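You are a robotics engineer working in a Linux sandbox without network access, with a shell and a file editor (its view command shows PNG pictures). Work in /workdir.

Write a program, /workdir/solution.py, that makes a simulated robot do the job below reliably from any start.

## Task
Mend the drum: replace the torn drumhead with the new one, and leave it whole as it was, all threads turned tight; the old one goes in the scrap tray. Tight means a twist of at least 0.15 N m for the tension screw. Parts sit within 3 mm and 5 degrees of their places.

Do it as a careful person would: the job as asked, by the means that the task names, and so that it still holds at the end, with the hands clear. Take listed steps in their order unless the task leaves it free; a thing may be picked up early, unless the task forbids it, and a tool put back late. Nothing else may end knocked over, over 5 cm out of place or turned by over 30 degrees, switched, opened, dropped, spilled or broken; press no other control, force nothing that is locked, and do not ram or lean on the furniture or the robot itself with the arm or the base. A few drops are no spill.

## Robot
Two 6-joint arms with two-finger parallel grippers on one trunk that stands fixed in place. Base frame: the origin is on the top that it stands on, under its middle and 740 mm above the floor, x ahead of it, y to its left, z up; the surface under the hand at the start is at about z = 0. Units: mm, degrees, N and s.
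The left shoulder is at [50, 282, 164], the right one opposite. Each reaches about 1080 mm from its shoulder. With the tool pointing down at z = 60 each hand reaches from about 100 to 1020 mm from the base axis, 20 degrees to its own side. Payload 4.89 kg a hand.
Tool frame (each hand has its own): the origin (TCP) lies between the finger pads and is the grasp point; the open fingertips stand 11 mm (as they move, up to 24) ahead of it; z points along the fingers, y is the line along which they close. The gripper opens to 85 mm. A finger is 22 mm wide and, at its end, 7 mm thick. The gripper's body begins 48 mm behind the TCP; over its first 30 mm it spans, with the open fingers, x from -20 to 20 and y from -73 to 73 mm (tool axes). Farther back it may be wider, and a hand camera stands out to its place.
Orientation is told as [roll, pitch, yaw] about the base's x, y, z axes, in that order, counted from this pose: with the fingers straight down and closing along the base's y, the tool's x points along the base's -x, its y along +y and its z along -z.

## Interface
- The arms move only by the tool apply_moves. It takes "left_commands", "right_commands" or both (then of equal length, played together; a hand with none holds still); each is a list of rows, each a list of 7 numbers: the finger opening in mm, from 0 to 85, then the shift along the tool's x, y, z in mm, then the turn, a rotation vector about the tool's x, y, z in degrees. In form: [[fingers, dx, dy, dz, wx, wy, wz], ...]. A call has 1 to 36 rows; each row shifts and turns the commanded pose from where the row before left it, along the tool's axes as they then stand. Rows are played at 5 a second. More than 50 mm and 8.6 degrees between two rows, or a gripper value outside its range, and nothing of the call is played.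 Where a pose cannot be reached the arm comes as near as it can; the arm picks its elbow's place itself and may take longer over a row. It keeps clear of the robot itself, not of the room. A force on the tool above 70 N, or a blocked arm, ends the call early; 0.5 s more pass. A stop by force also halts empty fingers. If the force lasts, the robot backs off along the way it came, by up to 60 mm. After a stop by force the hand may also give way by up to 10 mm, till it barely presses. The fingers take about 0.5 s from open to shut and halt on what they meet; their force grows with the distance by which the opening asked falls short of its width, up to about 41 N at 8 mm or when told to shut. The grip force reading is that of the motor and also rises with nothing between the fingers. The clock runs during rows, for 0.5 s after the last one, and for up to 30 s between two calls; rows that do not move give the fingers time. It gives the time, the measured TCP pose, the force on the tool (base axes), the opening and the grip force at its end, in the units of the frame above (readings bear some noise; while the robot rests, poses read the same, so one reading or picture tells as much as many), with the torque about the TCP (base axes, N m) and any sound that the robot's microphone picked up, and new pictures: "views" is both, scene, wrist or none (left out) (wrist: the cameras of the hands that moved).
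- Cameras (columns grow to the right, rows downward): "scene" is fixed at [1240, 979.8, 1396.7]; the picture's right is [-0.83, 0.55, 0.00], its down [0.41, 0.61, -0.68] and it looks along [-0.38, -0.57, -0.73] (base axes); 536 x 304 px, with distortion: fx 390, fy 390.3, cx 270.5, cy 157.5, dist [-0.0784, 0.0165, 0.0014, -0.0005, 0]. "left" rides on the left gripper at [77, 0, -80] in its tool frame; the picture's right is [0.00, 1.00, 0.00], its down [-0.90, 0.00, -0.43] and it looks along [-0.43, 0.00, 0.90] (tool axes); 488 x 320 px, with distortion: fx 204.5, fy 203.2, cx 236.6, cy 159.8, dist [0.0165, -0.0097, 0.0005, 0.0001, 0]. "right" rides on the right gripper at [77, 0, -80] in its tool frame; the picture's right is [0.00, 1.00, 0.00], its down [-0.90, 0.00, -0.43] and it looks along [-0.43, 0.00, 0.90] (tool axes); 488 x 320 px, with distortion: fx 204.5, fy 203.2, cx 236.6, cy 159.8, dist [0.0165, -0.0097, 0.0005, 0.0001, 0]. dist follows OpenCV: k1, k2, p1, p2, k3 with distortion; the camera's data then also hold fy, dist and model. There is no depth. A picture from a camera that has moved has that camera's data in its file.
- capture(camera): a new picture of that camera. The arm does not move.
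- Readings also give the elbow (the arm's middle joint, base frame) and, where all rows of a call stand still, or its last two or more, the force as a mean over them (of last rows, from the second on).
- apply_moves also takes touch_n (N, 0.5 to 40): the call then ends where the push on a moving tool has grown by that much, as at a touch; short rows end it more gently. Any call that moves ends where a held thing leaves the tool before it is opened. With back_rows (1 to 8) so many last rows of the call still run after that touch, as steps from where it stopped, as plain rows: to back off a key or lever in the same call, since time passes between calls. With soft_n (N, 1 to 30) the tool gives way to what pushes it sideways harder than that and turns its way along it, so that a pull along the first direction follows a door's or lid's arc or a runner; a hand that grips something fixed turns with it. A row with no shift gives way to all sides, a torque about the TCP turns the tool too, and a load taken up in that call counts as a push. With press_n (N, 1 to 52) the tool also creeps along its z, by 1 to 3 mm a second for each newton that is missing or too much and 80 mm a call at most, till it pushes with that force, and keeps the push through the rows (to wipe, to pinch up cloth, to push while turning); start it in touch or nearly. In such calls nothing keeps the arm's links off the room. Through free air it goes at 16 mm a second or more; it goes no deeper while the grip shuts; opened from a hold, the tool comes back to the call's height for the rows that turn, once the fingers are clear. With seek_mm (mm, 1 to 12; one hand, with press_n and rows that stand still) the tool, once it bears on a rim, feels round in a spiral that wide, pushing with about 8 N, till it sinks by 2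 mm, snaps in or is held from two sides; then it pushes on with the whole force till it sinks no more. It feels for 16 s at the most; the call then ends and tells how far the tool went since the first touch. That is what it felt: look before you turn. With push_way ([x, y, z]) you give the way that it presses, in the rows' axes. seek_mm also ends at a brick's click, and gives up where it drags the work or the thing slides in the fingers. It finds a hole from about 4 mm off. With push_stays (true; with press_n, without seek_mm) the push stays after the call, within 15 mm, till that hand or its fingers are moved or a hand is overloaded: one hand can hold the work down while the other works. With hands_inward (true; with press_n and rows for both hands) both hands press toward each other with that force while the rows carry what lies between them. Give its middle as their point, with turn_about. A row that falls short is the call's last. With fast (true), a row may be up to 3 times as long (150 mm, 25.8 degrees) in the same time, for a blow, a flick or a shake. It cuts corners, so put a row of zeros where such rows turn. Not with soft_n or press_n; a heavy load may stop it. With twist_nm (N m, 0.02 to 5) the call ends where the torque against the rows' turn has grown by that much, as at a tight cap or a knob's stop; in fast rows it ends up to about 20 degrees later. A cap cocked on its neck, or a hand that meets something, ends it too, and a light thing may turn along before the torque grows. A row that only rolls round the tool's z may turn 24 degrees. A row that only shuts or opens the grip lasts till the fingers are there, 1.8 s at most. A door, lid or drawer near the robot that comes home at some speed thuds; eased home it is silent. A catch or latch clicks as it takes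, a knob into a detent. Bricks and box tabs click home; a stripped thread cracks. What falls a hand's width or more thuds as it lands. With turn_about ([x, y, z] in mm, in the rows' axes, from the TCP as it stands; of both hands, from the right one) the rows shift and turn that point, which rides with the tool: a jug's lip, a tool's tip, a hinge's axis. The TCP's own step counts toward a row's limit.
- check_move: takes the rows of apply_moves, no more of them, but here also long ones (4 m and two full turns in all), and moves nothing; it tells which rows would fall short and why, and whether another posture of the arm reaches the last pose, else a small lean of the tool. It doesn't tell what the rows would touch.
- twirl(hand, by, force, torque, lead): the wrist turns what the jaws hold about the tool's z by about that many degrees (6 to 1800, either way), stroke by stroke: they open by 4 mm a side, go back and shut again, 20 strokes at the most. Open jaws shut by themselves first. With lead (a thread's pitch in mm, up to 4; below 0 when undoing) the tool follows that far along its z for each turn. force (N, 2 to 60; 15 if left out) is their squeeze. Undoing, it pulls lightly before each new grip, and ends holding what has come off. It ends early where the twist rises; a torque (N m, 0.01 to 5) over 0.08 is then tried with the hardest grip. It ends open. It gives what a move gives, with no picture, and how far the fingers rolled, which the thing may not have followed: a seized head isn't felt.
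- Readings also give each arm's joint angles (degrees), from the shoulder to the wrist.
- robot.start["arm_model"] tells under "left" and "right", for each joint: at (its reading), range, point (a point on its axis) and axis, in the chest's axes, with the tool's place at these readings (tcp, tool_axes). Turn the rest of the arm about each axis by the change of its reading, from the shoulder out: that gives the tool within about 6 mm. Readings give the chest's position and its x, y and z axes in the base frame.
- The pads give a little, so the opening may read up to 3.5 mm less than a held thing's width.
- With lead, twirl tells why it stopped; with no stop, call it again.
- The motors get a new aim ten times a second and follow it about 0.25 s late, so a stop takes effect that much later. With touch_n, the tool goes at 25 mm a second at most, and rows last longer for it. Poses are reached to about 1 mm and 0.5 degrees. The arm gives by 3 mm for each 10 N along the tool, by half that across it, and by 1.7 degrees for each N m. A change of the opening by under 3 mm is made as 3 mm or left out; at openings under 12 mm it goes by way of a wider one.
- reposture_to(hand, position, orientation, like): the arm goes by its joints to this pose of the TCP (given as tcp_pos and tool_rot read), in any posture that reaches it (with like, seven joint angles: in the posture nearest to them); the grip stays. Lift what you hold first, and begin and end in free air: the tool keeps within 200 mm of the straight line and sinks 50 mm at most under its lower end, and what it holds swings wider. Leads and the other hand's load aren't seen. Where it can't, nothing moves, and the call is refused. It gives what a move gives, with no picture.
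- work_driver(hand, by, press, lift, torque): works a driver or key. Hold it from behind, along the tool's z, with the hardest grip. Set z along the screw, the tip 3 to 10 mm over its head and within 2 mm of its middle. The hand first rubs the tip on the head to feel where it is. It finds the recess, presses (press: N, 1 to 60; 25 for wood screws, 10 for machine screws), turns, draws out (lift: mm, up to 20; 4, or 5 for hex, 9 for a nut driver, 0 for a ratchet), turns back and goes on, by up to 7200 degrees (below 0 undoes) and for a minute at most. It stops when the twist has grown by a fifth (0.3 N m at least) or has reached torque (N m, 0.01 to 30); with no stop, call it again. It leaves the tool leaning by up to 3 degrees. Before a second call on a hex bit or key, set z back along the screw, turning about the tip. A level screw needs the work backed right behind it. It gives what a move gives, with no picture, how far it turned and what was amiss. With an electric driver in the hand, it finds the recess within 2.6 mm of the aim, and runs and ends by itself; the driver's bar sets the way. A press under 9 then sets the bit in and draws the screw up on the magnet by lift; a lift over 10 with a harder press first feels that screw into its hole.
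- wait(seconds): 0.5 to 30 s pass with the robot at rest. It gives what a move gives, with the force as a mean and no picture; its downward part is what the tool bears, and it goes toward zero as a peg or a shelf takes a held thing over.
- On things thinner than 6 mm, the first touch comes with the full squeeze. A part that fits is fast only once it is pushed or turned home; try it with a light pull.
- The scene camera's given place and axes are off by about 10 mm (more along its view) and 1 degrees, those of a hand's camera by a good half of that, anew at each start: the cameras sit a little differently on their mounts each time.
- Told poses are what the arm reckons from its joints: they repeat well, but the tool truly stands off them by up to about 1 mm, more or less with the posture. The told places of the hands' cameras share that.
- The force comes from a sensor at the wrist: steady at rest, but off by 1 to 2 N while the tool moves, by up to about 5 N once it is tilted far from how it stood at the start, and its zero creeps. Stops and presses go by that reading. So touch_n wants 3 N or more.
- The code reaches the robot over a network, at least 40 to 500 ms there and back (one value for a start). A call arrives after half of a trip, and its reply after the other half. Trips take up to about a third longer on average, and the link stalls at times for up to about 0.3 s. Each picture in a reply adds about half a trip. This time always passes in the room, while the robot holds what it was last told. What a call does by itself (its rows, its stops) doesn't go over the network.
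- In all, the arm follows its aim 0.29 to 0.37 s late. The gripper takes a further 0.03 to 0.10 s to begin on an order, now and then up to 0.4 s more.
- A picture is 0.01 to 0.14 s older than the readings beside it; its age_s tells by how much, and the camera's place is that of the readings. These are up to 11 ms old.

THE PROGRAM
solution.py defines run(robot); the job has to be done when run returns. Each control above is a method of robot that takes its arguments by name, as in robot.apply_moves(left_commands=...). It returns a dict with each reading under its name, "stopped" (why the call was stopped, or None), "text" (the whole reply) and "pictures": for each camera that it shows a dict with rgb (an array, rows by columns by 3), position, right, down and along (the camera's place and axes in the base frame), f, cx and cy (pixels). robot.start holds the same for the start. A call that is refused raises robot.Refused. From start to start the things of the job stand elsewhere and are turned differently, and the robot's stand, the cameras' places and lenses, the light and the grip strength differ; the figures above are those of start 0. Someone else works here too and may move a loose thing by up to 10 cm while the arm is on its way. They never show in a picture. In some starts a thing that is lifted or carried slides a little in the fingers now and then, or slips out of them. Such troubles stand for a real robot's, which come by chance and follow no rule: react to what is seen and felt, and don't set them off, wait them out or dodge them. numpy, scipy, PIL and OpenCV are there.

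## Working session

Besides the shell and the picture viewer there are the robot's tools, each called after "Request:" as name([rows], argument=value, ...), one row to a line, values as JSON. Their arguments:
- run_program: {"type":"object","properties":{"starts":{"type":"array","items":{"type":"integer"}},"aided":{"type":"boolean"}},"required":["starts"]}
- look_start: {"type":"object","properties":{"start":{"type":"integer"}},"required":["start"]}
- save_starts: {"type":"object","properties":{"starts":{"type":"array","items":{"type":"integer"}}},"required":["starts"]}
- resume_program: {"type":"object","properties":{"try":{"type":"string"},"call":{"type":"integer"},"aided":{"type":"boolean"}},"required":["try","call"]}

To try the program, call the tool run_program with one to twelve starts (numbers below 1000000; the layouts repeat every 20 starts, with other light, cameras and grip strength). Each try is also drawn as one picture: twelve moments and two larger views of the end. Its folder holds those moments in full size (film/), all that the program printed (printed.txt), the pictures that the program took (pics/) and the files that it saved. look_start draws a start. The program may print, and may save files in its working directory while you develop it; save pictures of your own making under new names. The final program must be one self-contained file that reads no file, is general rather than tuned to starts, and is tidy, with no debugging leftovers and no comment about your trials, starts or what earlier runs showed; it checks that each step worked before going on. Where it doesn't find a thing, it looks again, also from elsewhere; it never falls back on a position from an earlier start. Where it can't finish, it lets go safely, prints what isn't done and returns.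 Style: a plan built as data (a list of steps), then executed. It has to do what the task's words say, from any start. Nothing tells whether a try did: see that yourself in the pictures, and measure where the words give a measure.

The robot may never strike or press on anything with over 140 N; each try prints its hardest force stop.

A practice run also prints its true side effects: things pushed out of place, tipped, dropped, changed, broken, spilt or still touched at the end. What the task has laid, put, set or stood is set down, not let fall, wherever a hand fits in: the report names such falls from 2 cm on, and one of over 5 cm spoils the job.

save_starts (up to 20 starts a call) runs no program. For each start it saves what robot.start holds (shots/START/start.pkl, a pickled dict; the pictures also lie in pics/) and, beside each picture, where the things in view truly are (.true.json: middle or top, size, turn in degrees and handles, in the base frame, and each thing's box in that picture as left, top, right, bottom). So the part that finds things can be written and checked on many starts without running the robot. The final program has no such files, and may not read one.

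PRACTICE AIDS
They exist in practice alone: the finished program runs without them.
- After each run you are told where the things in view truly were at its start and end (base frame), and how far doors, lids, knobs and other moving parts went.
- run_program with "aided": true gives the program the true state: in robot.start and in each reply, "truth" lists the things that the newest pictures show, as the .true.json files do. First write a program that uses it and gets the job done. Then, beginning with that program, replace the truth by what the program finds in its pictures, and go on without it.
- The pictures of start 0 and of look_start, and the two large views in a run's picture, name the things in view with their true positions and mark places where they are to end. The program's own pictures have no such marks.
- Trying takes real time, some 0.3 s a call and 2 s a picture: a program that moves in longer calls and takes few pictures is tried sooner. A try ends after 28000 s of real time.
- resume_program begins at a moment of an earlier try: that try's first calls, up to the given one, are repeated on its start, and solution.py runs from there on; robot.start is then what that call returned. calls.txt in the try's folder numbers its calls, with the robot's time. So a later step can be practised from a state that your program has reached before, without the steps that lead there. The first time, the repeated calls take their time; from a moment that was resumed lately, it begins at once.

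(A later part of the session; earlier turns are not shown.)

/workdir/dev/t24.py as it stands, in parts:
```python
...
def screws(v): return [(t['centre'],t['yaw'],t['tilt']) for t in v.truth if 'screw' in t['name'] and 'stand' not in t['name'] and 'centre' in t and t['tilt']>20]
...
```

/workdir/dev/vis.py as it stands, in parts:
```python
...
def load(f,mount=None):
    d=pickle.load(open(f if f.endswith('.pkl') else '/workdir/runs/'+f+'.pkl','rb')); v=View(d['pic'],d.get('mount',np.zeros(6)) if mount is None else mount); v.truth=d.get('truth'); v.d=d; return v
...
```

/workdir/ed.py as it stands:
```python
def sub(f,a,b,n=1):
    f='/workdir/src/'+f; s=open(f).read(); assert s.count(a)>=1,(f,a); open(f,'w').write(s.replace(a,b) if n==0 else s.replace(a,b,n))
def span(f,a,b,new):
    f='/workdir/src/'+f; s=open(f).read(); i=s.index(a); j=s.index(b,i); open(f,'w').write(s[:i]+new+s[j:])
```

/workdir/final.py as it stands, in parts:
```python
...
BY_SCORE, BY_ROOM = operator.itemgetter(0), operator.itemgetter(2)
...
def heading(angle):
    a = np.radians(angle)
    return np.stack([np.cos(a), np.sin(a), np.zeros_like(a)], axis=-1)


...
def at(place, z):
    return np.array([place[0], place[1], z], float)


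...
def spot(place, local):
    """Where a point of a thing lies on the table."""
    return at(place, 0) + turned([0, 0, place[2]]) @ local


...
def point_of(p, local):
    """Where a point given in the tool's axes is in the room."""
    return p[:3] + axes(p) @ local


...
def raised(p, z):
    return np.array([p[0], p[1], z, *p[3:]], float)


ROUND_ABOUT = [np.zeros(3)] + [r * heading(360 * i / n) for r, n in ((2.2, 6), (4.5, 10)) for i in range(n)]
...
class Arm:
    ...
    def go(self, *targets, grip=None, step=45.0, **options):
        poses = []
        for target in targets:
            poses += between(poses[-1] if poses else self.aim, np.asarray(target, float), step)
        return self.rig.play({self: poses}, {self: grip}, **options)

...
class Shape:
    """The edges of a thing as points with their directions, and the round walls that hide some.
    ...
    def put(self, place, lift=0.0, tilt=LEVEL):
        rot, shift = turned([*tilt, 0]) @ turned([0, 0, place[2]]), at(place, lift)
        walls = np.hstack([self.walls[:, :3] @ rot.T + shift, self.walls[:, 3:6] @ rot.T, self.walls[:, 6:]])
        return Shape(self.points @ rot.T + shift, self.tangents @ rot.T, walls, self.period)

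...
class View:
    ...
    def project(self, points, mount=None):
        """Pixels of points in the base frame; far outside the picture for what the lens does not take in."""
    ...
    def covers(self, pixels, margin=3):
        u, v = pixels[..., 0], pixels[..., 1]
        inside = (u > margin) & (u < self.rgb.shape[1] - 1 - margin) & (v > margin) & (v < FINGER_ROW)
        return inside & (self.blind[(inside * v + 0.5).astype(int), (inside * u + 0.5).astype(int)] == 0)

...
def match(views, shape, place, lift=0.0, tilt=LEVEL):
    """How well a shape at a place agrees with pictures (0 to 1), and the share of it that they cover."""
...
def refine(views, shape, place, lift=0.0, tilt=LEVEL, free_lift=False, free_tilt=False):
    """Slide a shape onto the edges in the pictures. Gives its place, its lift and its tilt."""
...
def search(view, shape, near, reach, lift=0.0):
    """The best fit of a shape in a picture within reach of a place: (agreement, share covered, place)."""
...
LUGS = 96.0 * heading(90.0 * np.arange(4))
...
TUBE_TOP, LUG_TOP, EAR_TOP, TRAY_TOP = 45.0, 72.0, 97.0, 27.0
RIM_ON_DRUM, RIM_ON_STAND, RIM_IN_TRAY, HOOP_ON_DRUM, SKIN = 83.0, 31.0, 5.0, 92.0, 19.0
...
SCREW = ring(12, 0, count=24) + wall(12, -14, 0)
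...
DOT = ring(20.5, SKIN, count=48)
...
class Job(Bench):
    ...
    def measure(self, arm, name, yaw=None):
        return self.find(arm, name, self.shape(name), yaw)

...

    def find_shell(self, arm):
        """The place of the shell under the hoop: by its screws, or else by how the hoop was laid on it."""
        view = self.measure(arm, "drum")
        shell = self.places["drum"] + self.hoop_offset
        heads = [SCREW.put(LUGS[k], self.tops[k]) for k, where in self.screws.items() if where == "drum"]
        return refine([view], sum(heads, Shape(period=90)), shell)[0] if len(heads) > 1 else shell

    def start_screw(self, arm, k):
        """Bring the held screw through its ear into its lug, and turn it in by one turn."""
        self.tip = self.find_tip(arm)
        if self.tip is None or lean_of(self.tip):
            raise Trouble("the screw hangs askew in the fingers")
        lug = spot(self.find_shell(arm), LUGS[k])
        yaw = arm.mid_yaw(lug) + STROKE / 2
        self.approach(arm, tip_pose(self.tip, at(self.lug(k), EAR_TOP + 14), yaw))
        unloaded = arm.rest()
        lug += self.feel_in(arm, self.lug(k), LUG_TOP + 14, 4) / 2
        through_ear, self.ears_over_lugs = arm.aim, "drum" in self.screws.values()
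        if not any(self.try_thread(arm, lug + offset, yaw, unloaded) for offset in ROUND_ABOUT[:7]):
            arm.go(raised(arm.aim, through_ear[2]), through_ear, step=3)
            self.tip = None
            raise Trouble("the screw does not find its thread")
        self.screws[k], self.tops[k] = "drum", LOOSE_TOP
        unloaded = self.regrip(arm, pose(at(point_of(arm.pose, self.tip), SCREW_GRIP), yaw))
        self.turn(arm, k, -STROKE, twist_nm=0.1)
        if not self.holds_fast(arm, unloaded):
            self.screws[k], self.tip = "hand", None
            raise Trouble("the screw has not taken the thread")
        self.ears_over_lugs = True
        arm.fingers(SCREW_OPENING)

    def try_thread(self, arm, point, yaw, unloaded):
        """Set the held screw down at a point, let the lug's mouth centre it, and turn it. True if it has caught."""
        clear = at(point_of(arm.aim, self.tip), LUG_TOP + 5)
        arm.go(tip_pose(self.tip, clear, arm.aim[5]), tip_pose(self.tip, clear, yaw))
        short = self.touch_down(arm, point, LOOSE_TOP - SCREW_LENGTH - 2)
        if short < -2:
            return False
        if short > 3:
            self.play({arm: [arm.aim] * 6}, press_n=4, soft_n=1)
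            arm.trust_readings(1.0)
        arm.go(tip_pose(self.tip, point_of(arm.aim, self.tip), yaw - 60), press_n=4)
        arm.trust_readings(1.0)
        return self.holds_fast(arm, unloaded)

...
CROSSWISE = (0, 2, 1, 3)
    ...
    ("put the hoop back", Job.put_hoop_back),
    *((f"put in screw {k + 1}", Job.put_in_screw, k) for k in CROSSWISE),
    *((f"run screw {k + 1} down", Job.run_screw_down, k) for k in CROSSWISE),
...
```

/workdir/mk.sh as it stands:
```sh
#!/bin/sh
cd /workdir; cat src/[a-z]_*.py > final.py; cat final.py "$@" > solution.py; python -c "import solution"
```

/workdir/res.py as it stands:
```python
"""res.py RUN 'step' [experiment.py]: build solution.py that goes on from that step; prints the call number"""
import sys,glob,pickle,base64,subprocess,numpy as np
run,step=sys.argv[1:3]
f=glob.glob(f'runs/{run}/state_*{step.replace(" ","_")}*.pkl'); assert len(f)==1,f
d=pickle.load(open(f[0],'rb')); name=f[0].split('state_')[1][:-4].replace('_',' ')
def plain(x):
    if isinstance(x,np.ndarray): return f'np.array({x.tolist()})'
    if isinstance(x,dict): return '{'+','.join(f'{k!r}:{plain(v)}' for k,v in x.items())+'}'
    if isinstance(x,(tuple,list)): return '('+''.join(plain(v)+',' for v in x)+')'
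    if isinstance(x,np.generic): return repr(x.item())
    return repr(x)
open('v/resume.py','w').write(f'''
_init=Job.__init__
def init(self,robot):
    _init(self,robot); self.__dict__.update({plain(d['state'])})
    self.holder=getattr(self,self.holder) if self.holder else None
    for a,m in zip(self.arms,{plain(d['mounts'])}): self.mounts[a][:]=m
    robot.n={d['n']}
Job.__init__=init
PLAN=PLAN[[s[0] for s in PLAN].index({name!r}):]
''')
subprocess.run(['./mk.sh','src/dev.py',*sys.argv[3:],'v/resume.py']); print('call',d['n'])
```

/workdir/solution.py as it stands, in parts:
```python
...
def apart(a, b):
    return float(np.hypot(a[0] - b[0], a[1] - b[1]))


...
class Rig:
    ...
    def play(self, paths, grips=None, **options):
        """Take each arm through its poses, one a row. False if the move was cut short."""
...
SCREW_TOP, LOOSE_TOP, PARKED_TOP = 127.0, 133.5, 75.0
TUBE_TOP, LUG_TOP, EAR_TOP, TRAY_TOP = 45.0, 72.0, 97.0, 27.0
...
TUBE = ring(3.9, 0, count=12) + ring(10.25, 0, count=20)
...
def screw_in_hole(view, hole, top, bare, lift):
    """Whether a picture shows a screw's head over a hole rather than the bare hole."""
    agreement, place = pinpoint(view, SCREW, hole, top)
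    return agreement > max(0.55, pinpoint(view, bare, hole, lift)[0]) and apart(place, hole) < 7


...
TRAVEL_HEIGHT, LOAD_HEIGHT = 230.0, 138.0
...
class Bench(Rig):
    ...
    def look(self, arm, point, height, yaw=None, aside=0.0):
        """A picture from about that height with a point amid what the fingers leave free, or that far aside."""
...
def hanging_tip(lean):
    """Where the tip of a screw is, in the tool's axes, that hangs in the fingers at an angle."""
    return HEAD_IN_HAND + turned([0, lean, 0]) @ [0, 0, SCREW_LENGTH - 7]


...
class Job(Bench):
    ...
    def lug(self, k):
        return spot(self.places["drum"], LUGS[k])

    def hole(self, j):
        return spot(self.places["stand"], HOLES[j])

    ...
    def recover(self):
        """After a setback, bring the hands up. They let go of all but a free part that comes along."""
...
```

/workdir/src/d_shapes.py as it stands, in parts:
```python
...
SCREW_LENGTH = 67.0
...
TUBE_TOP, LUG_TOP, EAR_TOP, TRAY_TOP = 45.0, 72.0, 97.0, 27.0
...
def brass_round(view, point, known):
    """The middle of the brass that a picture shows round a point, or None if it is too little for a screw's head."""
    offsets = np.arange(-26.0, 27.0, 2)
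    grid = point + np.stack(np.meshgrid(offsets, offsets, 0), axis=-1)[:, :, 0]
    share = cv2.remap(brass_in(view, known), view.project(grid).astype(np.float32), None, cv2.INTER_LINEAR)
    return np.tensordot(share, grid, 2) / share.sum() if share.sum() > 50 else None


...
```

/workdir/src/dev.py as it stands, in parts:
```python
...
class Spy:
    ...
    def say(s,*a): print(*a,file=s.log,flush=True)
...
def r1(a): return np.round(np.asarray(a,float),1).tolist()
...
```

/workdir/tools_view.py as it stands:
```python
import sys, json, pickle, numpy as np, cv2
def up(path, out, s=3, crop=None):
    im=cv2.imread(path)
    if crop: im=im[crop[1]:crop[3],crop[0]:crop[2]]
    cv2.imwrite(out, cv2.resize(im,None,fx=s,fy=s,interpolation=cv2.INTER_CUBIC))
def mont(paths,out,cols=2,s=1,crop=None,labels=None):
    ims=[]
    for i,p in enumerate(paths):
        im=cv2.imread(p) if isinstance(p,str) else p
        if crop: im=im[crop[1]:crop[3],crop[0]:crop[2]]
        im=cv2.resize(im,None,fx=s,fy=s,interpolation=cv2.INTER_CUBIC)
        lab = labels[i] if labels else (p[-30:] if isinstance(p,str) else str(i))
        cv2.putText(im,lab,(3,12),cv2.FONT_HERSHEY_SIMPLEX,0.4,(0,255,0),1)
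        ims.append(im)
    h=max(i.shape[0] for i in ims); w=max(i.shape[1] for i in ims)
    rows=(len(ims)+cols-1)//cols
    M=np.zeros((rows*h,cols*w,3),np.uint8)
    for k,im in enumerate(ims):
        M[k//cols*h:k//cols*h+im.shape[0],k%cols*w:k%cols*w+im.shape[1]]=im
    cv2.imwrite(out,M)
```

```bash
cd /workdir; cat > /tmp/e1.py <<'EOF'
from ed import *
span('f_job.py','    def find_shell(self, arm):','    def start_screw(','''    def find_shell(self, arm):
        """The place of the shell under the hoop: by its screws, by the head's dot, and by how the hoop was laid."""
        view = self.measure(arm, "drum")
        laid = self.places["drum"] + self.hoop_offset
        heads = [SCREW.put(LUGS[k], self.tops[k]) for k, where in self.screws.items() if where == "drum"]
        marks = heads + [DOT.put([0, 0, 0], RIM_ON_DRUM)] * (len(heads) < 2)
        seen = search(view, sum(marks, Shape(period=20 * bool(heads))), laid, 8)[2]
        return seen if heads else (seen + laid) / 2

''')
sub('f_job.py','for offset in ROUND_ABOUT[:7]):\n            arm.go(raised(arm.aim, through_ear','for offset in ROUND_ABOUT[:1] + ROUND_ABOUT[:7]):\n            arm.go(raised(arm.aim, through_ear')
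sub('f_job.py','clear = at(point_of(arm.aim, self.tip), LUG_TOP + 5)','clear = at(point_of(arm.aim, self.tip), LUG_TOP + 11)')
sub('f_job.py','        if short < -2:\n            return False','        if not -2 < short < 11:\n            return False')
sub('f_job.py','''Job.put_in_screw, k) for k in CROSSWISE),''','''Job.put_in_screw, k) for k in range(4)),''')
EOF
PYTHONPATH=$PYTHONPATH:dev:. python /tmp/e1.py; ./mk.sh; awk 'length>120' final.py; diff <(cat v/src_053/[a-z]_*.py) final.py; cat runs/054_start608/printed.txt | cut -c1-250 | tail -30; cat runs/055_start607/printed.txt | cut -c1-250 | tail -24
```

```text
815a816,823
> def brass_round(view, point, known):
>     """The middle of the brass that a picture shows round a point, or None if it is too little for a screw's head."""
>     offsets = np.arange(-26.0, 27.0, 2)
>     grid = point + np.stack(np.meshgrid(offsets, offsets, 0), axis=-1)[:, :, 0]
>     share = cv2.remap(brass_in(view, known), view.project(grid).astype(np.float32), None, cv2.INTER_LINEAR)
>     return np.tensordot(share, grid, 2) / share.sum() if share.sum() > 50 else None
> 
> 
1558c1566
<         """The place of the shell under the hoop: by its screws, or else by how the hoop was laid on it."""
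---
>         """The place of the shell under the hoop: by its screws, by the head's dot, and by how the hoop was laid."""
1560c1568
<         shell = self.places["drum"] + self.hoop_offset
---
>         laid = self.places["drum"] + self.hoop_offset
1562c1570,1572
<         return refine([view], sum(heads, Shape(period=90)), shell)[0] if len(heads) > 1 else shell
---
>         marks = heads + [DOT.put([0, 0, 0], RIM_ON_DRUM)] * (len(heads) < 2)
>         seen = search(view, sum(marks, Shape(period=20 * bool(heads))), laid, 8)[2]
>         return seen if heads else (seen + laid) / 2
1575c1585
<         if not any(self.try_thread(arm, lug + offset, yaw, unloaded) for offset in ROUND_ABOUT[:7]):
---
>         if not any(self.try_thread(arm, lug + offset, yaw, unloaded) for offset in ROUND_ABOUT[:1] + ROUND_ABOUT[:7]):
1590c1600
<         clear = at(point_of(arm.aim, self.tip), LUG_TOP + 5)
---
>         clear = at(point_of(arm.aim, self.tip), LUG_TOP + 11)
1593c1603
<         if short < -2:
---
>         if not -2 < short < 11:
1991c2001
<     *((f"put in screw {k + 1}", Job.put_in_screw, k) for k in CROSSWISE),
---
>     *((f"put in screw {k + 1}", Job.put_in_screw, k) for k in range(4)),
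chest axes: [[1.0, 0.0, 0.0], [0.0, 1.0, 0.0], [0.0, 0.0, 1.0]]
stopped in row 10 (left hand): the force on the tool changed by as much as was asked; the commanded pose now lies on the row's line, as far along as the tool got
start pose [681.0, -150.4, 142.7, 0.2, 0.0, 126.6] open 22.0 F [3.7, 1.0, -2.4] T [0.01, -0.03, 0.01] tip [680.9, -150.1, 66.7]
     ('small drum', [584.0, -162.0, 50.0], 117.0, 0)
     ('new drumhead', [582.0, -162.0, 93.0], 103.0, 0)
     ('drum hoop', [581.0, -162.0, 105.0], 142.0, 2)
     ('tension screw', [675.0, -148.0, 105.0], 159.0, 30)
time_s: 834.0
left_tcp_pos: [681.5, -150.5, 135.7]
left_tool_rot: [0.2, -0.2, 126.6]
left_contact_force: [0.9, 0.0, -0.2]
left_mean force: [3.12, 0.75, 0.45]
left_torque: [0.0, 0.08, 0.0]
left_opening: 0.0
left_grasp_force: 38.7
left_joint angles: [33.4, 53.9, 0.0, 41.4, 95.1, 89.9, 160.0]
left_elbo stopped in row 6 (left hand): the held thing left the tool; the commanded pose is now the measured one
soft pose [681.5, -150.5, 135.7, 0.0, 0.3, 126.6] open 0.0 F [3.1, 0.8, 0.4] T [0.0, 0.08, 0.0] tip [681.1, -150.4, 59.7]
     ('small drum', [584.0, -162.0, 50.0], 117.0, 0)
     ('new drumhead', [584.0, -162.0, 92.0], 108.0, 0)
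     ('drum hoop', [585.0, -160.0, 102.0], 152.0, 0)
     ('tension screw', [675.0, -131.0, 99.0], 161.0, 27)
None
turned pose [681.2, -150.2, 121.2, -0.1, 0.0, 66.7] open 0.0 F [1.0, 0.5, -0.4] T [-0.07, 0.1, 0.01] tip [681.1, -150.3, 45.2]
     ('small drum', [584.0, -162.0, 50.0], 117.0, 0)
     ('new drumhead', [583.0, -162.0, 92.0], 108.0, 0)
     ('drum hoop', [584.0, -160.0, 102.0], 152.0, 0)
     ('tension screw', [674.0, -130.0, 99.0], 162.0, 27)
The drum is mended.
time 836.9 calls 8 cpu 0
     ('tension screw', [689.0, -52.0, 105.0], 169.0, 1)
time_s: 830.6
left_tcp_pos: [687.9, -49.8, 145.6]
left_tool_rot: [0.2, -0.5, 133.1]
left_contact_force: [-1.5, 1.9, 0.2]
left_mean force: [-1.46, 1.2, 2.03]
left_torque: [0.19, -0.03, 0.01]
left_opening: 24.8
left_grasp_force: 41.3
left_joint angles: [27.0, 43.4, 0.0, 58.9, 101.8, 90.0, 160.1]
left_ None
soft pose [687.9, -49.8, 145.6, 0.2, 0.5, 133.1] open 24.8 F [-1.5, 1.2, 2.0] T [0.19, -0.03, 0.01] tip [687.3, -49.5, 69.6]
     ('small drum', [618.0, -114.0, 50.0], 88.0, 0)
     ('new drumhead', [618.0, -115.0, 92.0], 137.0, 0)
     ('drum hoop', [619.0, -116.0, 102.0], 88.0, 0)
     ('tension screw', [688.0, -51.0, 103.0], 169.0, 1)
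None
turned pose [687.7, -49.9, 143.8, -0.1, -0.3, 73.2] open 24.4 F [-0.4, 0.3, 0.1] T [-0.07, -0.07, 0.02] tip [688.1, -50.0, 67.8]
     ('small drum', [617.0, -114.0, 50.0], 88.0, 0)
     ('new drumhead', [617.0, -115.0, 92.0], 136.0, 0)
     ('drum hoop', [617.0, -116.0, 102.0], 88.0, 0)
     ('tension screw', [688.0, -50.0, 103.0], 112.0, 2)
The drum is mended.
time 833.2 calls 8 cpu 0
```

```bash
cd /workdir; ls dev; cat dev/u1.py; ls runs/05[0-3]*/ | head -50; ls runs/054_start608/pics runs/054_start608/film
```

```text
cam.py
d1.py
d2.py
d3.py
d4.py
d5.py
dry.py
e1.py
e10.py
e11.py
e12.py
e13.py
e14.py
e15.py
e16.py
e2.py
e3.py
e4.py
e5.py
e6.py
e7.py
e8.py
e9.py
kin.py
kin2.py
lay.py
lib0.py
lib1.py
mounts.pkl
mounts2.pkl
p1.py
p2.py
p3.py
p4.py
p5.py
p6.py
p7.py
s1.py
s2.py
s3.py
s4.py
s5.py
scan.py
t1.py
t10.py
t11.py
t12.py
t13.py
t14.py
t15.py
t16.py
t17.py
t18.py
t19.py
t2.py
t20.py
t21.py
t22.py
t23.py
t24.py
t25.py
t26.py
t27.py
t28.py
t29.py
t3.py
t30.py
t31.py
t32.py
t33.py
t34.py
t35.py
t36.py
t37.py
t38.py
t39.py
t4.py
t40.py
t41.py
t42.py
t43.py
t5.py
t6.py
t7.py
t8.py
t9.py
tw.py
u1.py
u2.py
u3.py
u4.py
u5.py
u6.py
u7.py
v1.py
v2.py
v3.py
v4.py
v5.py
v6.py
v7.py
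vis.py
from vis import *
import ast
rows=[]
for d in sorted(glob.glob('/workdir/runs/04[345]_*'))+sorted(glob.glob('/workdir/runs/05[12]_*')):
    L=open(d+'/log.txt').read().split('\n'); step=''; tip=None; att=[]
    for i,l in enumerate(L):
        if l.startswith('== STEP'): step=l[8:].split(' call')[0]; att=[]
        if not step.startswith('put in'): continue
        m=re.match(r'\s+TIP \((\[.*?\])',l)
        if m: tip=np.array(eval(m.group(1)))
        if ' view ' in l:
            T=ast.literal_eval(l[l.index('['):]); drum=[t for t in T if t[0]=='drum'] or drum
        m=re.match(r"#(\d+) t=\S+ (.) (\[.*?\]) (\[.*?\]) F (\[.*?\]).*",l)
        if m and "'touch_n': 3.5" in l:
            p,r=np.array(eval(m.group(3))),eval(m.group(4))
            if not 130<p[2]<151: continue
            rot=Rotation.from_euler('xyz',r,degrees=True).as_matrix()@TOOL_DOWN; t=p+rot@tip
            pl=[*drum[0][1][:2],drum[0][2]+45]; lug=min((spot(pl,x) for x in LUGS),key=lambda q:apart(q,t))
            if apart(lug,t)>20: continue
            seq=[]
            for n in L[i+1:i+7]:
                mm=re.match(r"#(\d+) t=\S+ (.) (\[.*?\]) .* o (\S+)",n)
                if mm: seq.append((eval(mm.group(3))[2],float(mm.group(4)),'soft' in n))
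            ok=any(s[1]>30 for s in seq) ; soft=seq[0][2]
            rows.append((d[-7:],step[-1],len(att),round(t[2],1),soft,seq[1 if soft else 0][0]-76,ok,*(t-lug)[:2].round(1),round(apart(t,lug),1))); att.append(1)
R=rows
print(len(R),'attempts; first',sum(r[2]==0 for r in R),'first ok',sum(r[2]==0 and r[6] for r in R))
e=np.array([r[7:9] for r in R if r[2]==0]); print('err mean',e.mean(0),'sd',e.std(0))
for r in R:
    if not r[6] or r[2]: print(*r)
ok=np.array([(r[3],r[9],r[5]) for r in R if r[6]]); print('ok: touch z',np.percentile(ok[:,0],[0,10,50,90,100]),'err',np.percentile(ok[:,1],[0,10,50,90,100]),'after turn',np.percentile(ok[:,2],[0,10,50,90,100]))
runs/050_start412/:
calls.txt
film.png
printed.txt
solution.py

runs/050_start413/:
calls.txt
film.png
printed.txt
solution.py

runs/050_start414/:
calls.txt
film.png
printed.txt
solution.py

runs/050_start415/:
calls.txt
film.png
printed.txt
solution.py

runs/050_start416/:
calls.txt
film.png
printed.txt
solution.py

runs/050_start417/:
calls.txt
film.png
printed.txt
solution.py

runs/050_start418/:
calls.txt
film.png
printed.txt
solution.py

runs/050_start419/:
calls.txt
film.png
printed.txt
solution.py

runs/050_start521/:
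calls.txt
runs/054_start608/film:
00_0s.png
01_42s.png
02_82s.png
03_119s.png
04_183s.png
05_229s.png
06_322s.png
07_402s.png
08_558s.png
09_776s.png
10_832s.png
11_837s.png

runs/054_start608/pics:
386_scene.json
386_scene.png
387_left.json
387_left.png
389_scene.json
389_scene.png
390_left.json
390_left.png
392_scene.json
392_scene.png
393_left.json
393_left.png
```

```bash
cd /workdir; cat > v/exp_survey.py <<'EOF'

PLAN=PLAN[:1]+[('after survey',lambda job:None)]
EOF
./mk.sh src/dev.py v/exp_survey.py
```

```text
(no output)
```

Request:
run_program(starts=[608,607], aided=true)

```text
start 608: the program ran to its end; ended at 57 s after 24 calls; force stops 0; side effects: none; picture: runs/056_start608/film.png
truly, at the start (base frame, mm): small drum middle [585.0, -147.0, 50.0], turned 133.0 degrees; new drumhead middle [409.0, -390.0, 40.0], turned 88.0 degrees; drum hoop middle [585.0, -147.0, 102.0], turned 133.0 degrees; tension screw middle [489.0, -144.0, 94.0], turned 133.0 degrees; tension screw middle [581.0, -243.0, 94.0], turned 133.0 degrees; tension screw middle [681.0, -151.0, 94.0], turned 133.0 degrees; tension screw middle [588.0, -52.0, 94.0], turned 133.0 degrees; torn drumhead middle [585.0, -147.0, 92.0], turned 133.0 degrees; scrap tray top [457.0, 214.0, 5.0], turned 107.0 degrees; screw stand middle [560.0, 13.0, 23.0], turned 91.0 degrees; scrap tray middle [457.0, 214.0, 14.0], turned 107.0 degrees; drumhead stand middle [409.0, -390.0, 24.0], turned 88.0 degrees; drum leaflet middle [205.0, -152.0, 133.0], turned 90.0 degrees
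truly, at the end (base frame, mm): small drum middle [585.0, -147.0, 50.0], turned 133.0 degrees; new drumhead middle [409.0, -390.0, 40.0], turned 88.0 degrees; drum hoop middle [585.0, -147.0, 102.0], turned 133.0 degrees; tension screw middle [489.0, -144.0, 94.0], turned 133.0 degrees; tension screw middle [581.0, -243.0, 94.0], turned 133.0 degrees; tension screw middle [681.0, -151.0, 94.0], turned 133.0 degrees; tension screw middle [588.0, -52.0, 94.0], turned 133.0 degrees; torn drumhead middle [585.0, -147.0, 92.0], turned 133.0 degrees; scrap tray top [457.0, 214.0, 5.0], turned 107.0 degrees; screw stand middle [560.0, 13.0, 23.0], turned 91.0 degrees; drum leaflet middle [205.0, -152.0, 133.0], turned 90.0 degrees; drumhead stand middle [409.0, -390.0, 24.0], turned 88.0 degrees; scrap tray middle [457.0, 214.0, 14.0], turned 107.0 degrees
The drum is mended.
time 57.1 calls 24 cpu 28

start 607: the program ran to its end; ended at 54 s after 24 calls; force stops 0; side effects: none; picture: runs/056_start607/film.png
truly, at the start (base frame, mm): small drum middle [619.0, -139.0, 50.0], turned 86.0 degrees; new drumhead middle [427.0, -371.0, 40.0], turned 100.0 degrees; drum hoop middle [619.0, -139.0, 102.0], turned 86.0 degrees; tension screw middle [556.0, -67.0, 94.0], turned 86.0 degrees; tension screw middle [547.0, -202.0, 94.0], turned 86.0 degrees; tension screw middle [683.0, -211.0, 94.0], turned 86.0 degrees; tension screw middle [691.0, -75.0, 94.0], turned 86.0 degrees; torn drumhead middle [619.0, -139.0, 92.0], turned 86.0 degrees; scrap tray top [457.0, 230.0, 5.0], turned 96.0 degrees; screw stand middle [465.0, 14.0, 23.0], turned 107.0 degrees; scrap tray middle [457.0, 230.0, 14.0], turned 96.0 degrees; drumhead stand middle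 [427.0, -371.0, 24.0], turned 100.0 degrees; drum leaflet middle [198.0, -111.0, 133.0], turned 89.0 degrees
truly, at the end (base frame, mm): small drum middle [619.0, -139.0, 50.0], turned 86.0 degrees; new drumhead middle [427.0, -371.0, 40.0], turned 100.0 degrees; drum hoop middle [619.0, -139.0, 102.0], turned 86.0 degrees; tension screw middle [556.0, -67.0, 94.0], turned 86.0 degrees; tension screw middle [547.0, -202.0, 94.0], turned 86.0 degrees; tension screw middle [683.0, -211.0, 94.0], turned 86.0 degrees; tension screw middle [691.0, -75.0, 94.0], turned 86.0 degrees; torn drumhead middle [619.0, -139.0, 92.0], turned 86.0 degrees; scrap tray top [457.0, 230.0, 5.0], turned 96.0 degrees; screw stand middle [465.0, 14.0, 23.0], turned 107.0 degrees; drum leaflet middle [198.0, -111.0, 133.0], turned 89.0 degrees; drumhead stand middle [427.0, -371.0, 24.0], turned 100.0 degrees; scrap tray middle [457.0, 230.0, 14.0], turned 96.0 degrees
The drum is mended.
time 54.3 calls 24 cpu 28
```

```bash
cd /workdir; cat > v/exp_lean.py <<'EOF'

def setup(job):
    arm=job.left; arm.grip=0; job.tip=hanging_tip(0)
    job.play({arm:[arm.aim]*6},press_n=4,soft_n=1)
    job.screws={0:'astray',1:'stand',2:'stand',3:'stand'}; job.hole_of={0:0,1:1,2:2,3:3}
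    job.holder=arm; job.ears_over_lugs=False; job.hoop='drum'; job.new_head='drum'; job.old_head='tray'
    job.places['old head']=at(job.places['tray'],0)
    job.recover()
def pics(job):
    arm=job.left
    v=job.measure(arm,'stand')
    job.robot.say('holes',[screw_in_hole(v,job.hole(j),PARKED_TOP,TUBE,TUBE_TOP) for j in range(4)])
    job.measure(arm,'drum')
    for k in range(4):
        job.robot.say('lug',k,r1(job.lug(k)))
    k=min(range(4),key=lambda k:apart(job.lug(k),(675,-131)))
    for yaw in (0,90,180,270):
        job.look(arm,at(job.lug(k),LOOSE_TOP),TRAVEL_HEIGHT,yaw)
EOF
python res.py 056_start608 'after survey' v/exp_lean.py; cat >> solution.py <<'EOF'
PLAN=[('setup',setup),('pics',pics)]
ATTEMPTS=1
EOF
tail -12 solution.py | cut -c1-600
```

```text
call 24
        job.look(arm,at(job.lug(k),LOOSE_TOP),TRAVEL_HEIGHT,yaw)

_init=Job.__init__
def init(self,robot):
    _init(self,robot); self.__dict__.update({'places':{'drum':np.array([584.9452563927936, -148.1302608898635, -2.1175230290941256]),'new head':np.array([409.83230781555176, -390.5652084350586, 0.0]),'stand':np.array([560.6081972229873, 13.36757253288856, 0.6485685956717372]),'tray':np.array([456.60772697486647, 215.81073254660345, 16.41056743792805]),'leaflet':np.array([205.91163207590142, -152.17297144563278, 0.22222887399371619])},'screws':{0:'drum',1:'drum',2:'drum',3:'drum'},'tops':{0:127.0,1:127.0,2:127.0,3:127.0},'hole_of':{},'hoop':'drum','old_head':'drum','new_head':'stand','holder':N
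    self.holder=getattr(self,self.holder) if self.holder else None
    for a,m in zip(self.arms,(np.array([-6.440746109424496, -2.4022580712694412, -3.0387066655391877, 0.5805541520751508, 0.23758538862357637, -0.23635777184986315]),np.array([2.4708636142224405, -3.570426754240877, 0.1584008883670387, 0.404967839661481, -0.08535368263881254, 0.048819189183042656]),)): self.mounts[a][:]=m
    robot.n=24
Job.__init__=init
PLAN=PLAN[[s[0] for s in PLAN].index('after survey'):]
PLAN=[('setup',setup),('pics',pics)]
ATTEMPTS=1Traceback (most recent call last):
  File "<string>", line 1, in <module>
    import solution
  File "/workdir/solution.py", line 2145, in <module>
    PLAN=PLAN[[s[0] for s in PLAN].index('after survey'):]
              ~~~~~~~~~~~~~~~~~~~~~~~~~~^^^^^^^^^^^^^^^^
ValueError: 'after survey' is not in list
```

Request:
resume_program(try="053_start608", call=335, aided=true)

```text
start 608: the program crashed; ended at 832 s after 0 calls; force stops 0; side effects: tom thumb screw2 is still touched; picture: runs/057_start608/film.png
truly, at the start (base frame, mm): small drum middle [585.0, -147.0, 50.0], turned 133.0 degrees; new drumhead middle [409.0, -390.0, 40.0], turned 88.0 degrees; drum hoop middle [585.0, -147.0, 102.0], turned 133.0 degrees; tension screw middle [489.0, -144.0, 94.0], turned 133.0 degrees; tension screw middle [581.0, -243.0, 94.0], turned 133.0 degrees; tension screw middle [681.0, -151.0, 94.0], turned 133.0 degrees; tension screw middle [588.0, -52.0, 94.0], turned 133.0 degrees; torn drumhead middle [585.0, -147.0, 92.0], turned 133.0 degrees; scrap tray top [457.0, 214.0, 5.0], turned 107.0 degrees; screw stand middle [560.0, 13.0, 23.0], turned 91.0 degrees; scrap tray middle [457.0, 214.0, 14.0], turned 107.0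 degrees; drumhead stand middle [409.0, -390.0, 24.0], turned 88.0 degrees; drum leaflet middle [205.0, -152.0, 133.0], turned 90.0 degrees
truly, at the end (base frame, mm): small drum middle [584.0, -162.0, 50.0], turned 117.0 degrees; new drumhead middle [582.0, -162.0, 93.0], turned 103.0 degrees; drum hoop middle [581.0, -162.0, 105.0], turned 142.0 degrees; tension screw middle [537.0, 12.0, 41.0], turned 6.0 degrees; tension screw middle [633.0, 13.0, 41.0], turned -45.0 degrees; tension screw middle [675.0, -148.0, 105.0], turned 159.0 degrees; tension screw middle [585.0, 12.0, 41.0], turned -61.0 degrees; torn drumhead middle [458.0, 216.0, 14.0], turned 133.0 degrees; scrap tray top [457.0, 214.0, 5.0], turned 107.0 degrees; screw stand middle [561.0, 12.0, 23.0], turned 91.0 degrees; drum leaflet middle [206.0, -152.0, 133.0], turned 90.0 degrees; drumhead stand middle [409.0, -390.0, 24.0], turned 88.0 degrees; scrap tray middle [457.0, 214.0, 14.0], turned 107.0 degrees
Traceback (most recent call last):
  File "solution.py", line 2145, in <module>
    PLAN=PLAN[[s[0] for s in PLAN].index('after survey'):]
              ~~~~~~~~~~~~~~~~~~~~~~~~~~^^^^^^^^^^^^^^^^
ValueError: 'after survey' is not in list
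```

```bash
cd /workdir; cat >> v/exp_lean.py <<'EOF'
PLAN=[('after survey',setup),('pics',pics)]
ATTEMPTS=1
EOF
python res.py 056_start608 'after survey' v/exp_lean.py
```

```text
call 24
```

Request:
resume_program(try="053_start608", call=335, aided=true)

```text
start 608: the program ran to its end; ended at 863 s after 16 calls; force stops 0; side effects: none; picture: runs/058_start608/film.png
truly, at the start (base frame, mm): small drum middle [585.0, -147.0, 50.0], turned 133.0 degrees; new drumhead middle [409.0, -390.0, 40.0], turned 88.0 degrees; drum hoop middle [585.0, -147.0, 102.0], turned 133.0 degrees; tension screw middle [489.0, -144.0, 94.0], turned 133.0 degrees; tension screw middle [581.0, -243.0, 94.0], turned 133.0 degrees; tension screw middle [681.0, -151.0, 94.0], turned 133.0 degrees; tension screw middle [588.0, -52.0, 94.0], turned 133.0 degrees; torn drumhead middle [585.0, -147.0, 92.0], turned 133.0 degrees; scrap tray top [457.0, 214.0, 5.0], turned 107.0 degrees; screw stand middle [560.0, 13.0, 23.0], turned 91.0 degrees; scrap tray middle [457.0, 214.0, 14.0], turned 107.0 degrees; drumhead stand middle [409.0, -390.0, 24.0], turned 88.0 degrees; drum leaflet middle [205.0, -152.0, 133.0], turned 90.0 degrees
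truly, at the end (base frame, mm): small drum middle [584.0, -162.0, 50.0], turned 117.0 degrees; new drumhead middle [583.0, -162.0, 92.0], turned 108.0 degrees; drum hoop middle [582.0, -162.0, 102.0], turned 154.0 degrees; tension screw middle [537.0, 12.0, 41.0], turned 6.0 degrees; tension screw middle [633.0, 13.0, 41.0], turned -45.0 degrees; tension screw middle [672.0, -130.0, 97.0], turned 177.0 degrees; tension screw middle [585.0, 12.0, 41.0], turned -61.0 degrees; torn drumhead middle [458.0, 216.0, 14.0], turned 133.0 degrees; scrap tray top [457.0, 214.0, 5.0], turned 107.0 degrees; screw stand middle [561.0, 12.0, 23.0], turned 91.0 degrees; drum leaflet middle [206.0, -152.0, 133.0], turned 90.0 degrees; drumhead stand middle [409.0, -390.0, 24.0], turned 88.0 degrees
The drum is mended.
time 862.4 calls 40 cpu 4
```

```bash
cd /workdir; cut -c1-330 runs/058_start608/log.txt; cat > dev/u8.py <<'EOF'
from vis import *
fs=sorted(glob.glob('/workdir/runs/058_start608/v0*.pkl'))
ims=[]
for f in fs[1:]:
    v=load(f); ims.append(v.picture['rgb'][:200,:,::-1])
while len(ims)%2: ims.append(ims[-1]*0)
cv2.imwrite('/workdir/v/a.png',cv2.resize(np.vstack([np.hstack(ims[i:i+2]) for i in range(0,len(ims),2)]),None,fx=1.6,fy=1.6,interpolation=cv2.INTER_CUBIC))
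EOF
cd dev; python u8.py
```

```text
== STEP after survey call 24 
#25 t=833.5 l [681.5, -150.6, 134.6] [0.2, -0.2, 126.6] F [2.55, 0.5, 0.47] T [-0.2, 0.12, 0.0] o 0.0 38.0 {'press_n': 4, 'soft_n': 1} !! stopped in row 6 (left hand): the held thing left the tool
#26 t=835.0 l [681.8, -150.5, 135.3] [0.2, -0.2, 126.6] F [2.17, 0.47, 1.14] T [-0.01, 0.18, 0.0] o 14.1 0.1 
#27 t=836.7 l [680.9, -151.0, 199.7] [0.2, -0.1, 126.6] F [0.7, 0.0, -1.0] T [0.03, 0.08, 0.0] o 14.1 0.0 
#28 t=837.7 r [339.8, -288.6, 399.0] [0.3, -0.3, 0.0] F [-0.26, -0.14, -0.38] T [0.06, -0.04, -0.02] o 22.0 0.0 
== STEP pics call 28 
#29 t=840.1 l [538.7, 41.8, 230.4] [0.2, 0.0, 126.6] F [0.5, 0.6, -0.9] T [-0.07, 0.06, 0.03] o 14.1 0.2 
#30 view v0030l [('drum', [584.0, -162.0, 50.0], 117.0, 0), ('new', [583.0, -162.0, 92.0], 108.0, 0), ('hoop', [582.0, -162.0, 102.0], 154.0, 0), ('crew', [537.0, 12.0, 41.0], 6.0, 2), ('crew', [633.0, 13.0, 41.0], -45.0, 2), ('crew', [672.0, -130.0, 97.0], 177.0, 30), ('crew', [585.0, 12.0, 41.0], -61.0, 2), ('tor', [458.0, 216
   fit 150 0.83 1.0 [561.2, 12.7, 0.9] was [560.6, 13.4, 0.6]
   pin 24 0.45 [499.3, 11.6] off [8.1, -0.0]
   pin 32 0.87 [489.0, 11.8] off [-2.2, 0.1]
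   pin 24 0.98 [536.4, 11.6] off [-1.5, -0.8]
   pin 32 0.36 [532.6, 12.5] off [-5.3, 0.1]
   pin 24 0.96 [585.0, 13.5] off [0.5, 0.5]
   pin 32 0.32 [581.4, 15.0] off [-3.1, 1.9]
   pin 24 0.93 [632.7, 13.9] off [1.5, 0.1]
   pin 32 0.35 [637.2, 14.2] off [6.0, 0.5]
holes [np.False_, True, True, True]
#31 t=845.6 l [565.3, -121.9, 284.0] [0.1, -0.3, 126.6] F [0.8, 0.6, -0.5] T [-0.1, 0.1, 0.0] o 14.1 0.1 
#32 view v0032l [('drum', [584.0, -162.0, 50.0], 117.0, 0), ('new', [583.0, -162.0, 92.0], 108.0, 0), ('hoop', [582.0, -162.0, 102.0], 154.0, 0), ('crew', [537.0, 12.0, 41.0], 6.0, 2), ('crew', [633.0, 13.0, 41.0], -45.0, 2), ('crew', [672.0, -130.0, 97.0], 177.0, 30), ('crew', [585.0, 12.0, 41.0], -61.0, 2), ('tor', [458.0, 216
   fit 150 0.7 0.95 [582.3, -161.5, 18.7] was [584.9, -148.1, -2.1]
lug 0 [673.3, -130.8, 0.0]
lug 1 [551.6, -70.6, 0.0]
lug 2 [491.4, -192.2, 0.0]
lug 3 [613.0, -252.5, 0.0]
#33 t=849.4 l [705.8, -98.5, 229.5] [0.2, -0.2, 45.2] F [0.5, 0.5, -0.4] T [-0.08, 0.02, 0.01] o 14.1 0.1 
#34 view v0034l [('drum', [584.0, -162.0, 50.0], 117.0, 0), ('new', [583.0, -162.0, 92.0], 108.0, 0), ('hoop', [582.0, -162.0, 102.0], 154.0, 0), ('crew', [537.0, 12.0, 41.0], 6.0, 2), ('crew', [633.0, 13.0, 41.0], -45.0, 2), ('crew', [672.0, -130.0, 97.0], 177.0, 30), ('crew', [585.0, 12.0, 41.0], -61.0, 2), ('tor', [458.0, 216
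#35 t=851.9 l [673.0, -84.5, 230.2] [-0.3, 0.0, 89.9] F [0.8, 0.4, -0.1] T [-0.04, 0.07, 0.01] o 14.1 0.1 
#36 view v0036l [('drum', [584.0, -162.0, 50.0], 117.0, 0), ('new', [583.0, -162.0, 92.0], 108.0, 0), ('hoop', [582.0, -162.0, 102.0], 154.0, 0), ('crew', [537.0, 12.0, 41.0], 6.0, 2), ('crew', [633.0, 13.0, 41.0], -45.0, 2), ('crew', [672.0, -130.0, 97.0], 177.0, 30), ('crew', [585.0, 12.0, 41.0], -61.0, 2), ('tor', [458.0, 216
#37 t=859.9 l [627.1, -130.4, 230.0] [0.1, 0.1, -179.9] F [0.9, 0.8, -0.2] T [-0.08, 0.1, -0.01] o 14.1 0.1 
#38 view v0038l [('drum', [584.0, -162.0, 50.0], 117.0, 0), ('new', [583.0, -162.0, 92.0], 108.0, 0), ('hoop', [582.0, -162.0, 102.0], 154.0, 0), ('crew', [537.0, 12.0, 41.0], 6.0, 2), ('crew', [633.0, 13.0, 41.0], -45.0, 2), ('crew', [672.0, -130.0, 97.0], 177.0, 30), ('crew', [585.0, 12.0, 41.0], -61.0, 2), ('tor', [458.0, 216
#39 t=862.4 l [640.9, -163.2, 230.1] [0.0, 0.1, -135.1] F [0.8, 0.6, -0.3] T [-0.08, 0.1, 0.01] o 14.1 0.1 
#40 view v0040l [('drum', [584.0, -162.0, 50.0], 117.0, 0), ('new', [583.0, -162.0, 92.0], 108.0, 0), ('hoop', [582.0, -162.0, 102.0], 154.0, 0), ('crew', [537.0, 12.0, 41.0], 6.0, 2), ('crew', [633.0, 13.0, 41.0], -45.0, 2), ('crew', [672.0, -130.0, 97.0], 177.0, 30), ('crew', [585.0, 12.0, 41.0], -61.0, 2), ('tor', [458.0, 216
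```

View /workdir/v/a.png

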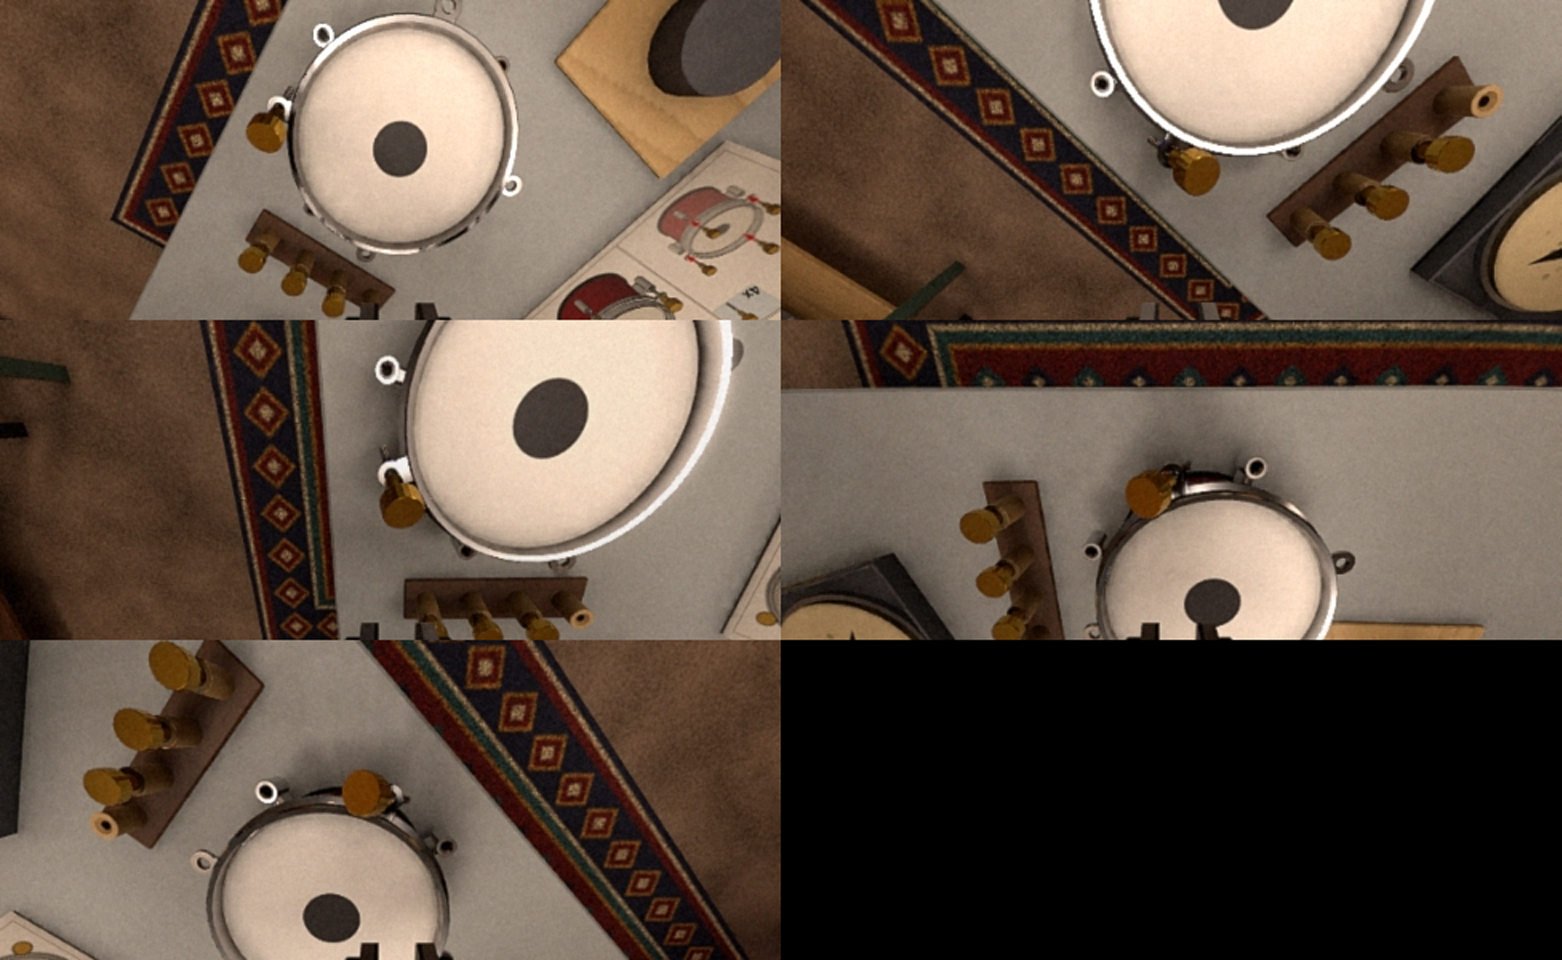

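```bash
cd /workdir; cat > dev/u9.py <<'EOF'
from vis import *
HUNG=SCREW.put([0,0,0],SCREW_LENGTH/2)
def screw_in_ear(views, ear):
    def agreement(tilt):
        return match(views, HUNG, ear, EAR_TOP, tilt)[0]
    tilts=[t for t in itertools.product(np.arange(-36.0,37,3),repeat=2) if np.hypot(*t)<38]
    starts=[(at(ear,0),EAR_TOP,t) for t in sorted(tilts,key=agreement)[-4:]]
    lies=[refine(views,HUNG,*s) for s in starts]
    return max(((match(views,HUNG,*l)[0],HUNG.put(*l).points.mean(0)) for l in lies),key=BY_SCORE)
fs=sorted(glob.glob('/workdir/runs/058_start608/v0*.pkl'))
V=[load(f) for f in fs[1:]]
drum=np.array([582.3,-161.5,18.7])
for k in range(4):
    ear=spot(drum,LUGS[k])
    for idx in ([0],[1],[2],[3],[4],[1,3],[2,4],[0,1],[1,2,3,4]):
        vs=[V[i] for i in idx]
        if not all(v.covers(v.project(at(ear,125)+25*heading(np.arange(0,360,45)))).all() for v in vs): continue
        t=time.time(); a,top=screw_in_ear(vs,ear); print(k,idx,round(a,2),top-at(ear,0),round(time.time()-t,2),[None if (b:=brass_round(v,at(ear,121),[])) is None else (b-at(ear,0))[:2] for v in vs])
EOF
cd dev; python u9.py
```

```text
0 [0] 0.8 [ -5.75  16.94 125.62] 0.48 [array([-5.92, 13.4 ])]
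0 [1] 0.77 [ -6.77  17.19 125.62] 0.46 [array([-6.44, 13.01])]
0 [2] 0.71 [ -6.88  17.38 124.92] 0.44 [array([-7.08, 13.86])]
0 [3] 0.67 [ -6.77  17.73 124.4 ] 0.42 [array([-6.05, 14.17])]
0 [4] 0.71 [ -7.07  17.76 124.4 ] 0.43 [array([-6.66, 14.61])]
0 [1, 3] 0.71 [ -6.76  17.64 124.4 ] 0.85 [array([-6.44, 13.01]), array([-6.05, 14.17])]
0 [2, 4] 0.69 [ -7.08  17.64 124.4 ] 0.84 [array([-7.08, 13.86]), array([-6.66, 14.61])]
0 [0, 1] 0.78 [ -6.49  17.13 125.62] 0.81 [array([-5.92, 13.4 ]), array([-6.44, 13.01])]
0 [1, 2, 3, 4] 0.7 [ -6.84  17.65 124.4 ] 1.56 [array([-6.44, 13.01]), array([-7.08, 13.86]), array([-6.05, 14.17]), array([-6.66, 14.61])]
1 [1] 0.3 [  9.95 -14.35 127.16] 0.47 [array([ 7.4 , 21.27])]
1 [4] 0.21 [ 13.39  -5.66 127.2 ] 0.48 [None]
2 [0] 0.28 [ 14.57  -7.29 128.1 ] 0.47 [None]
```

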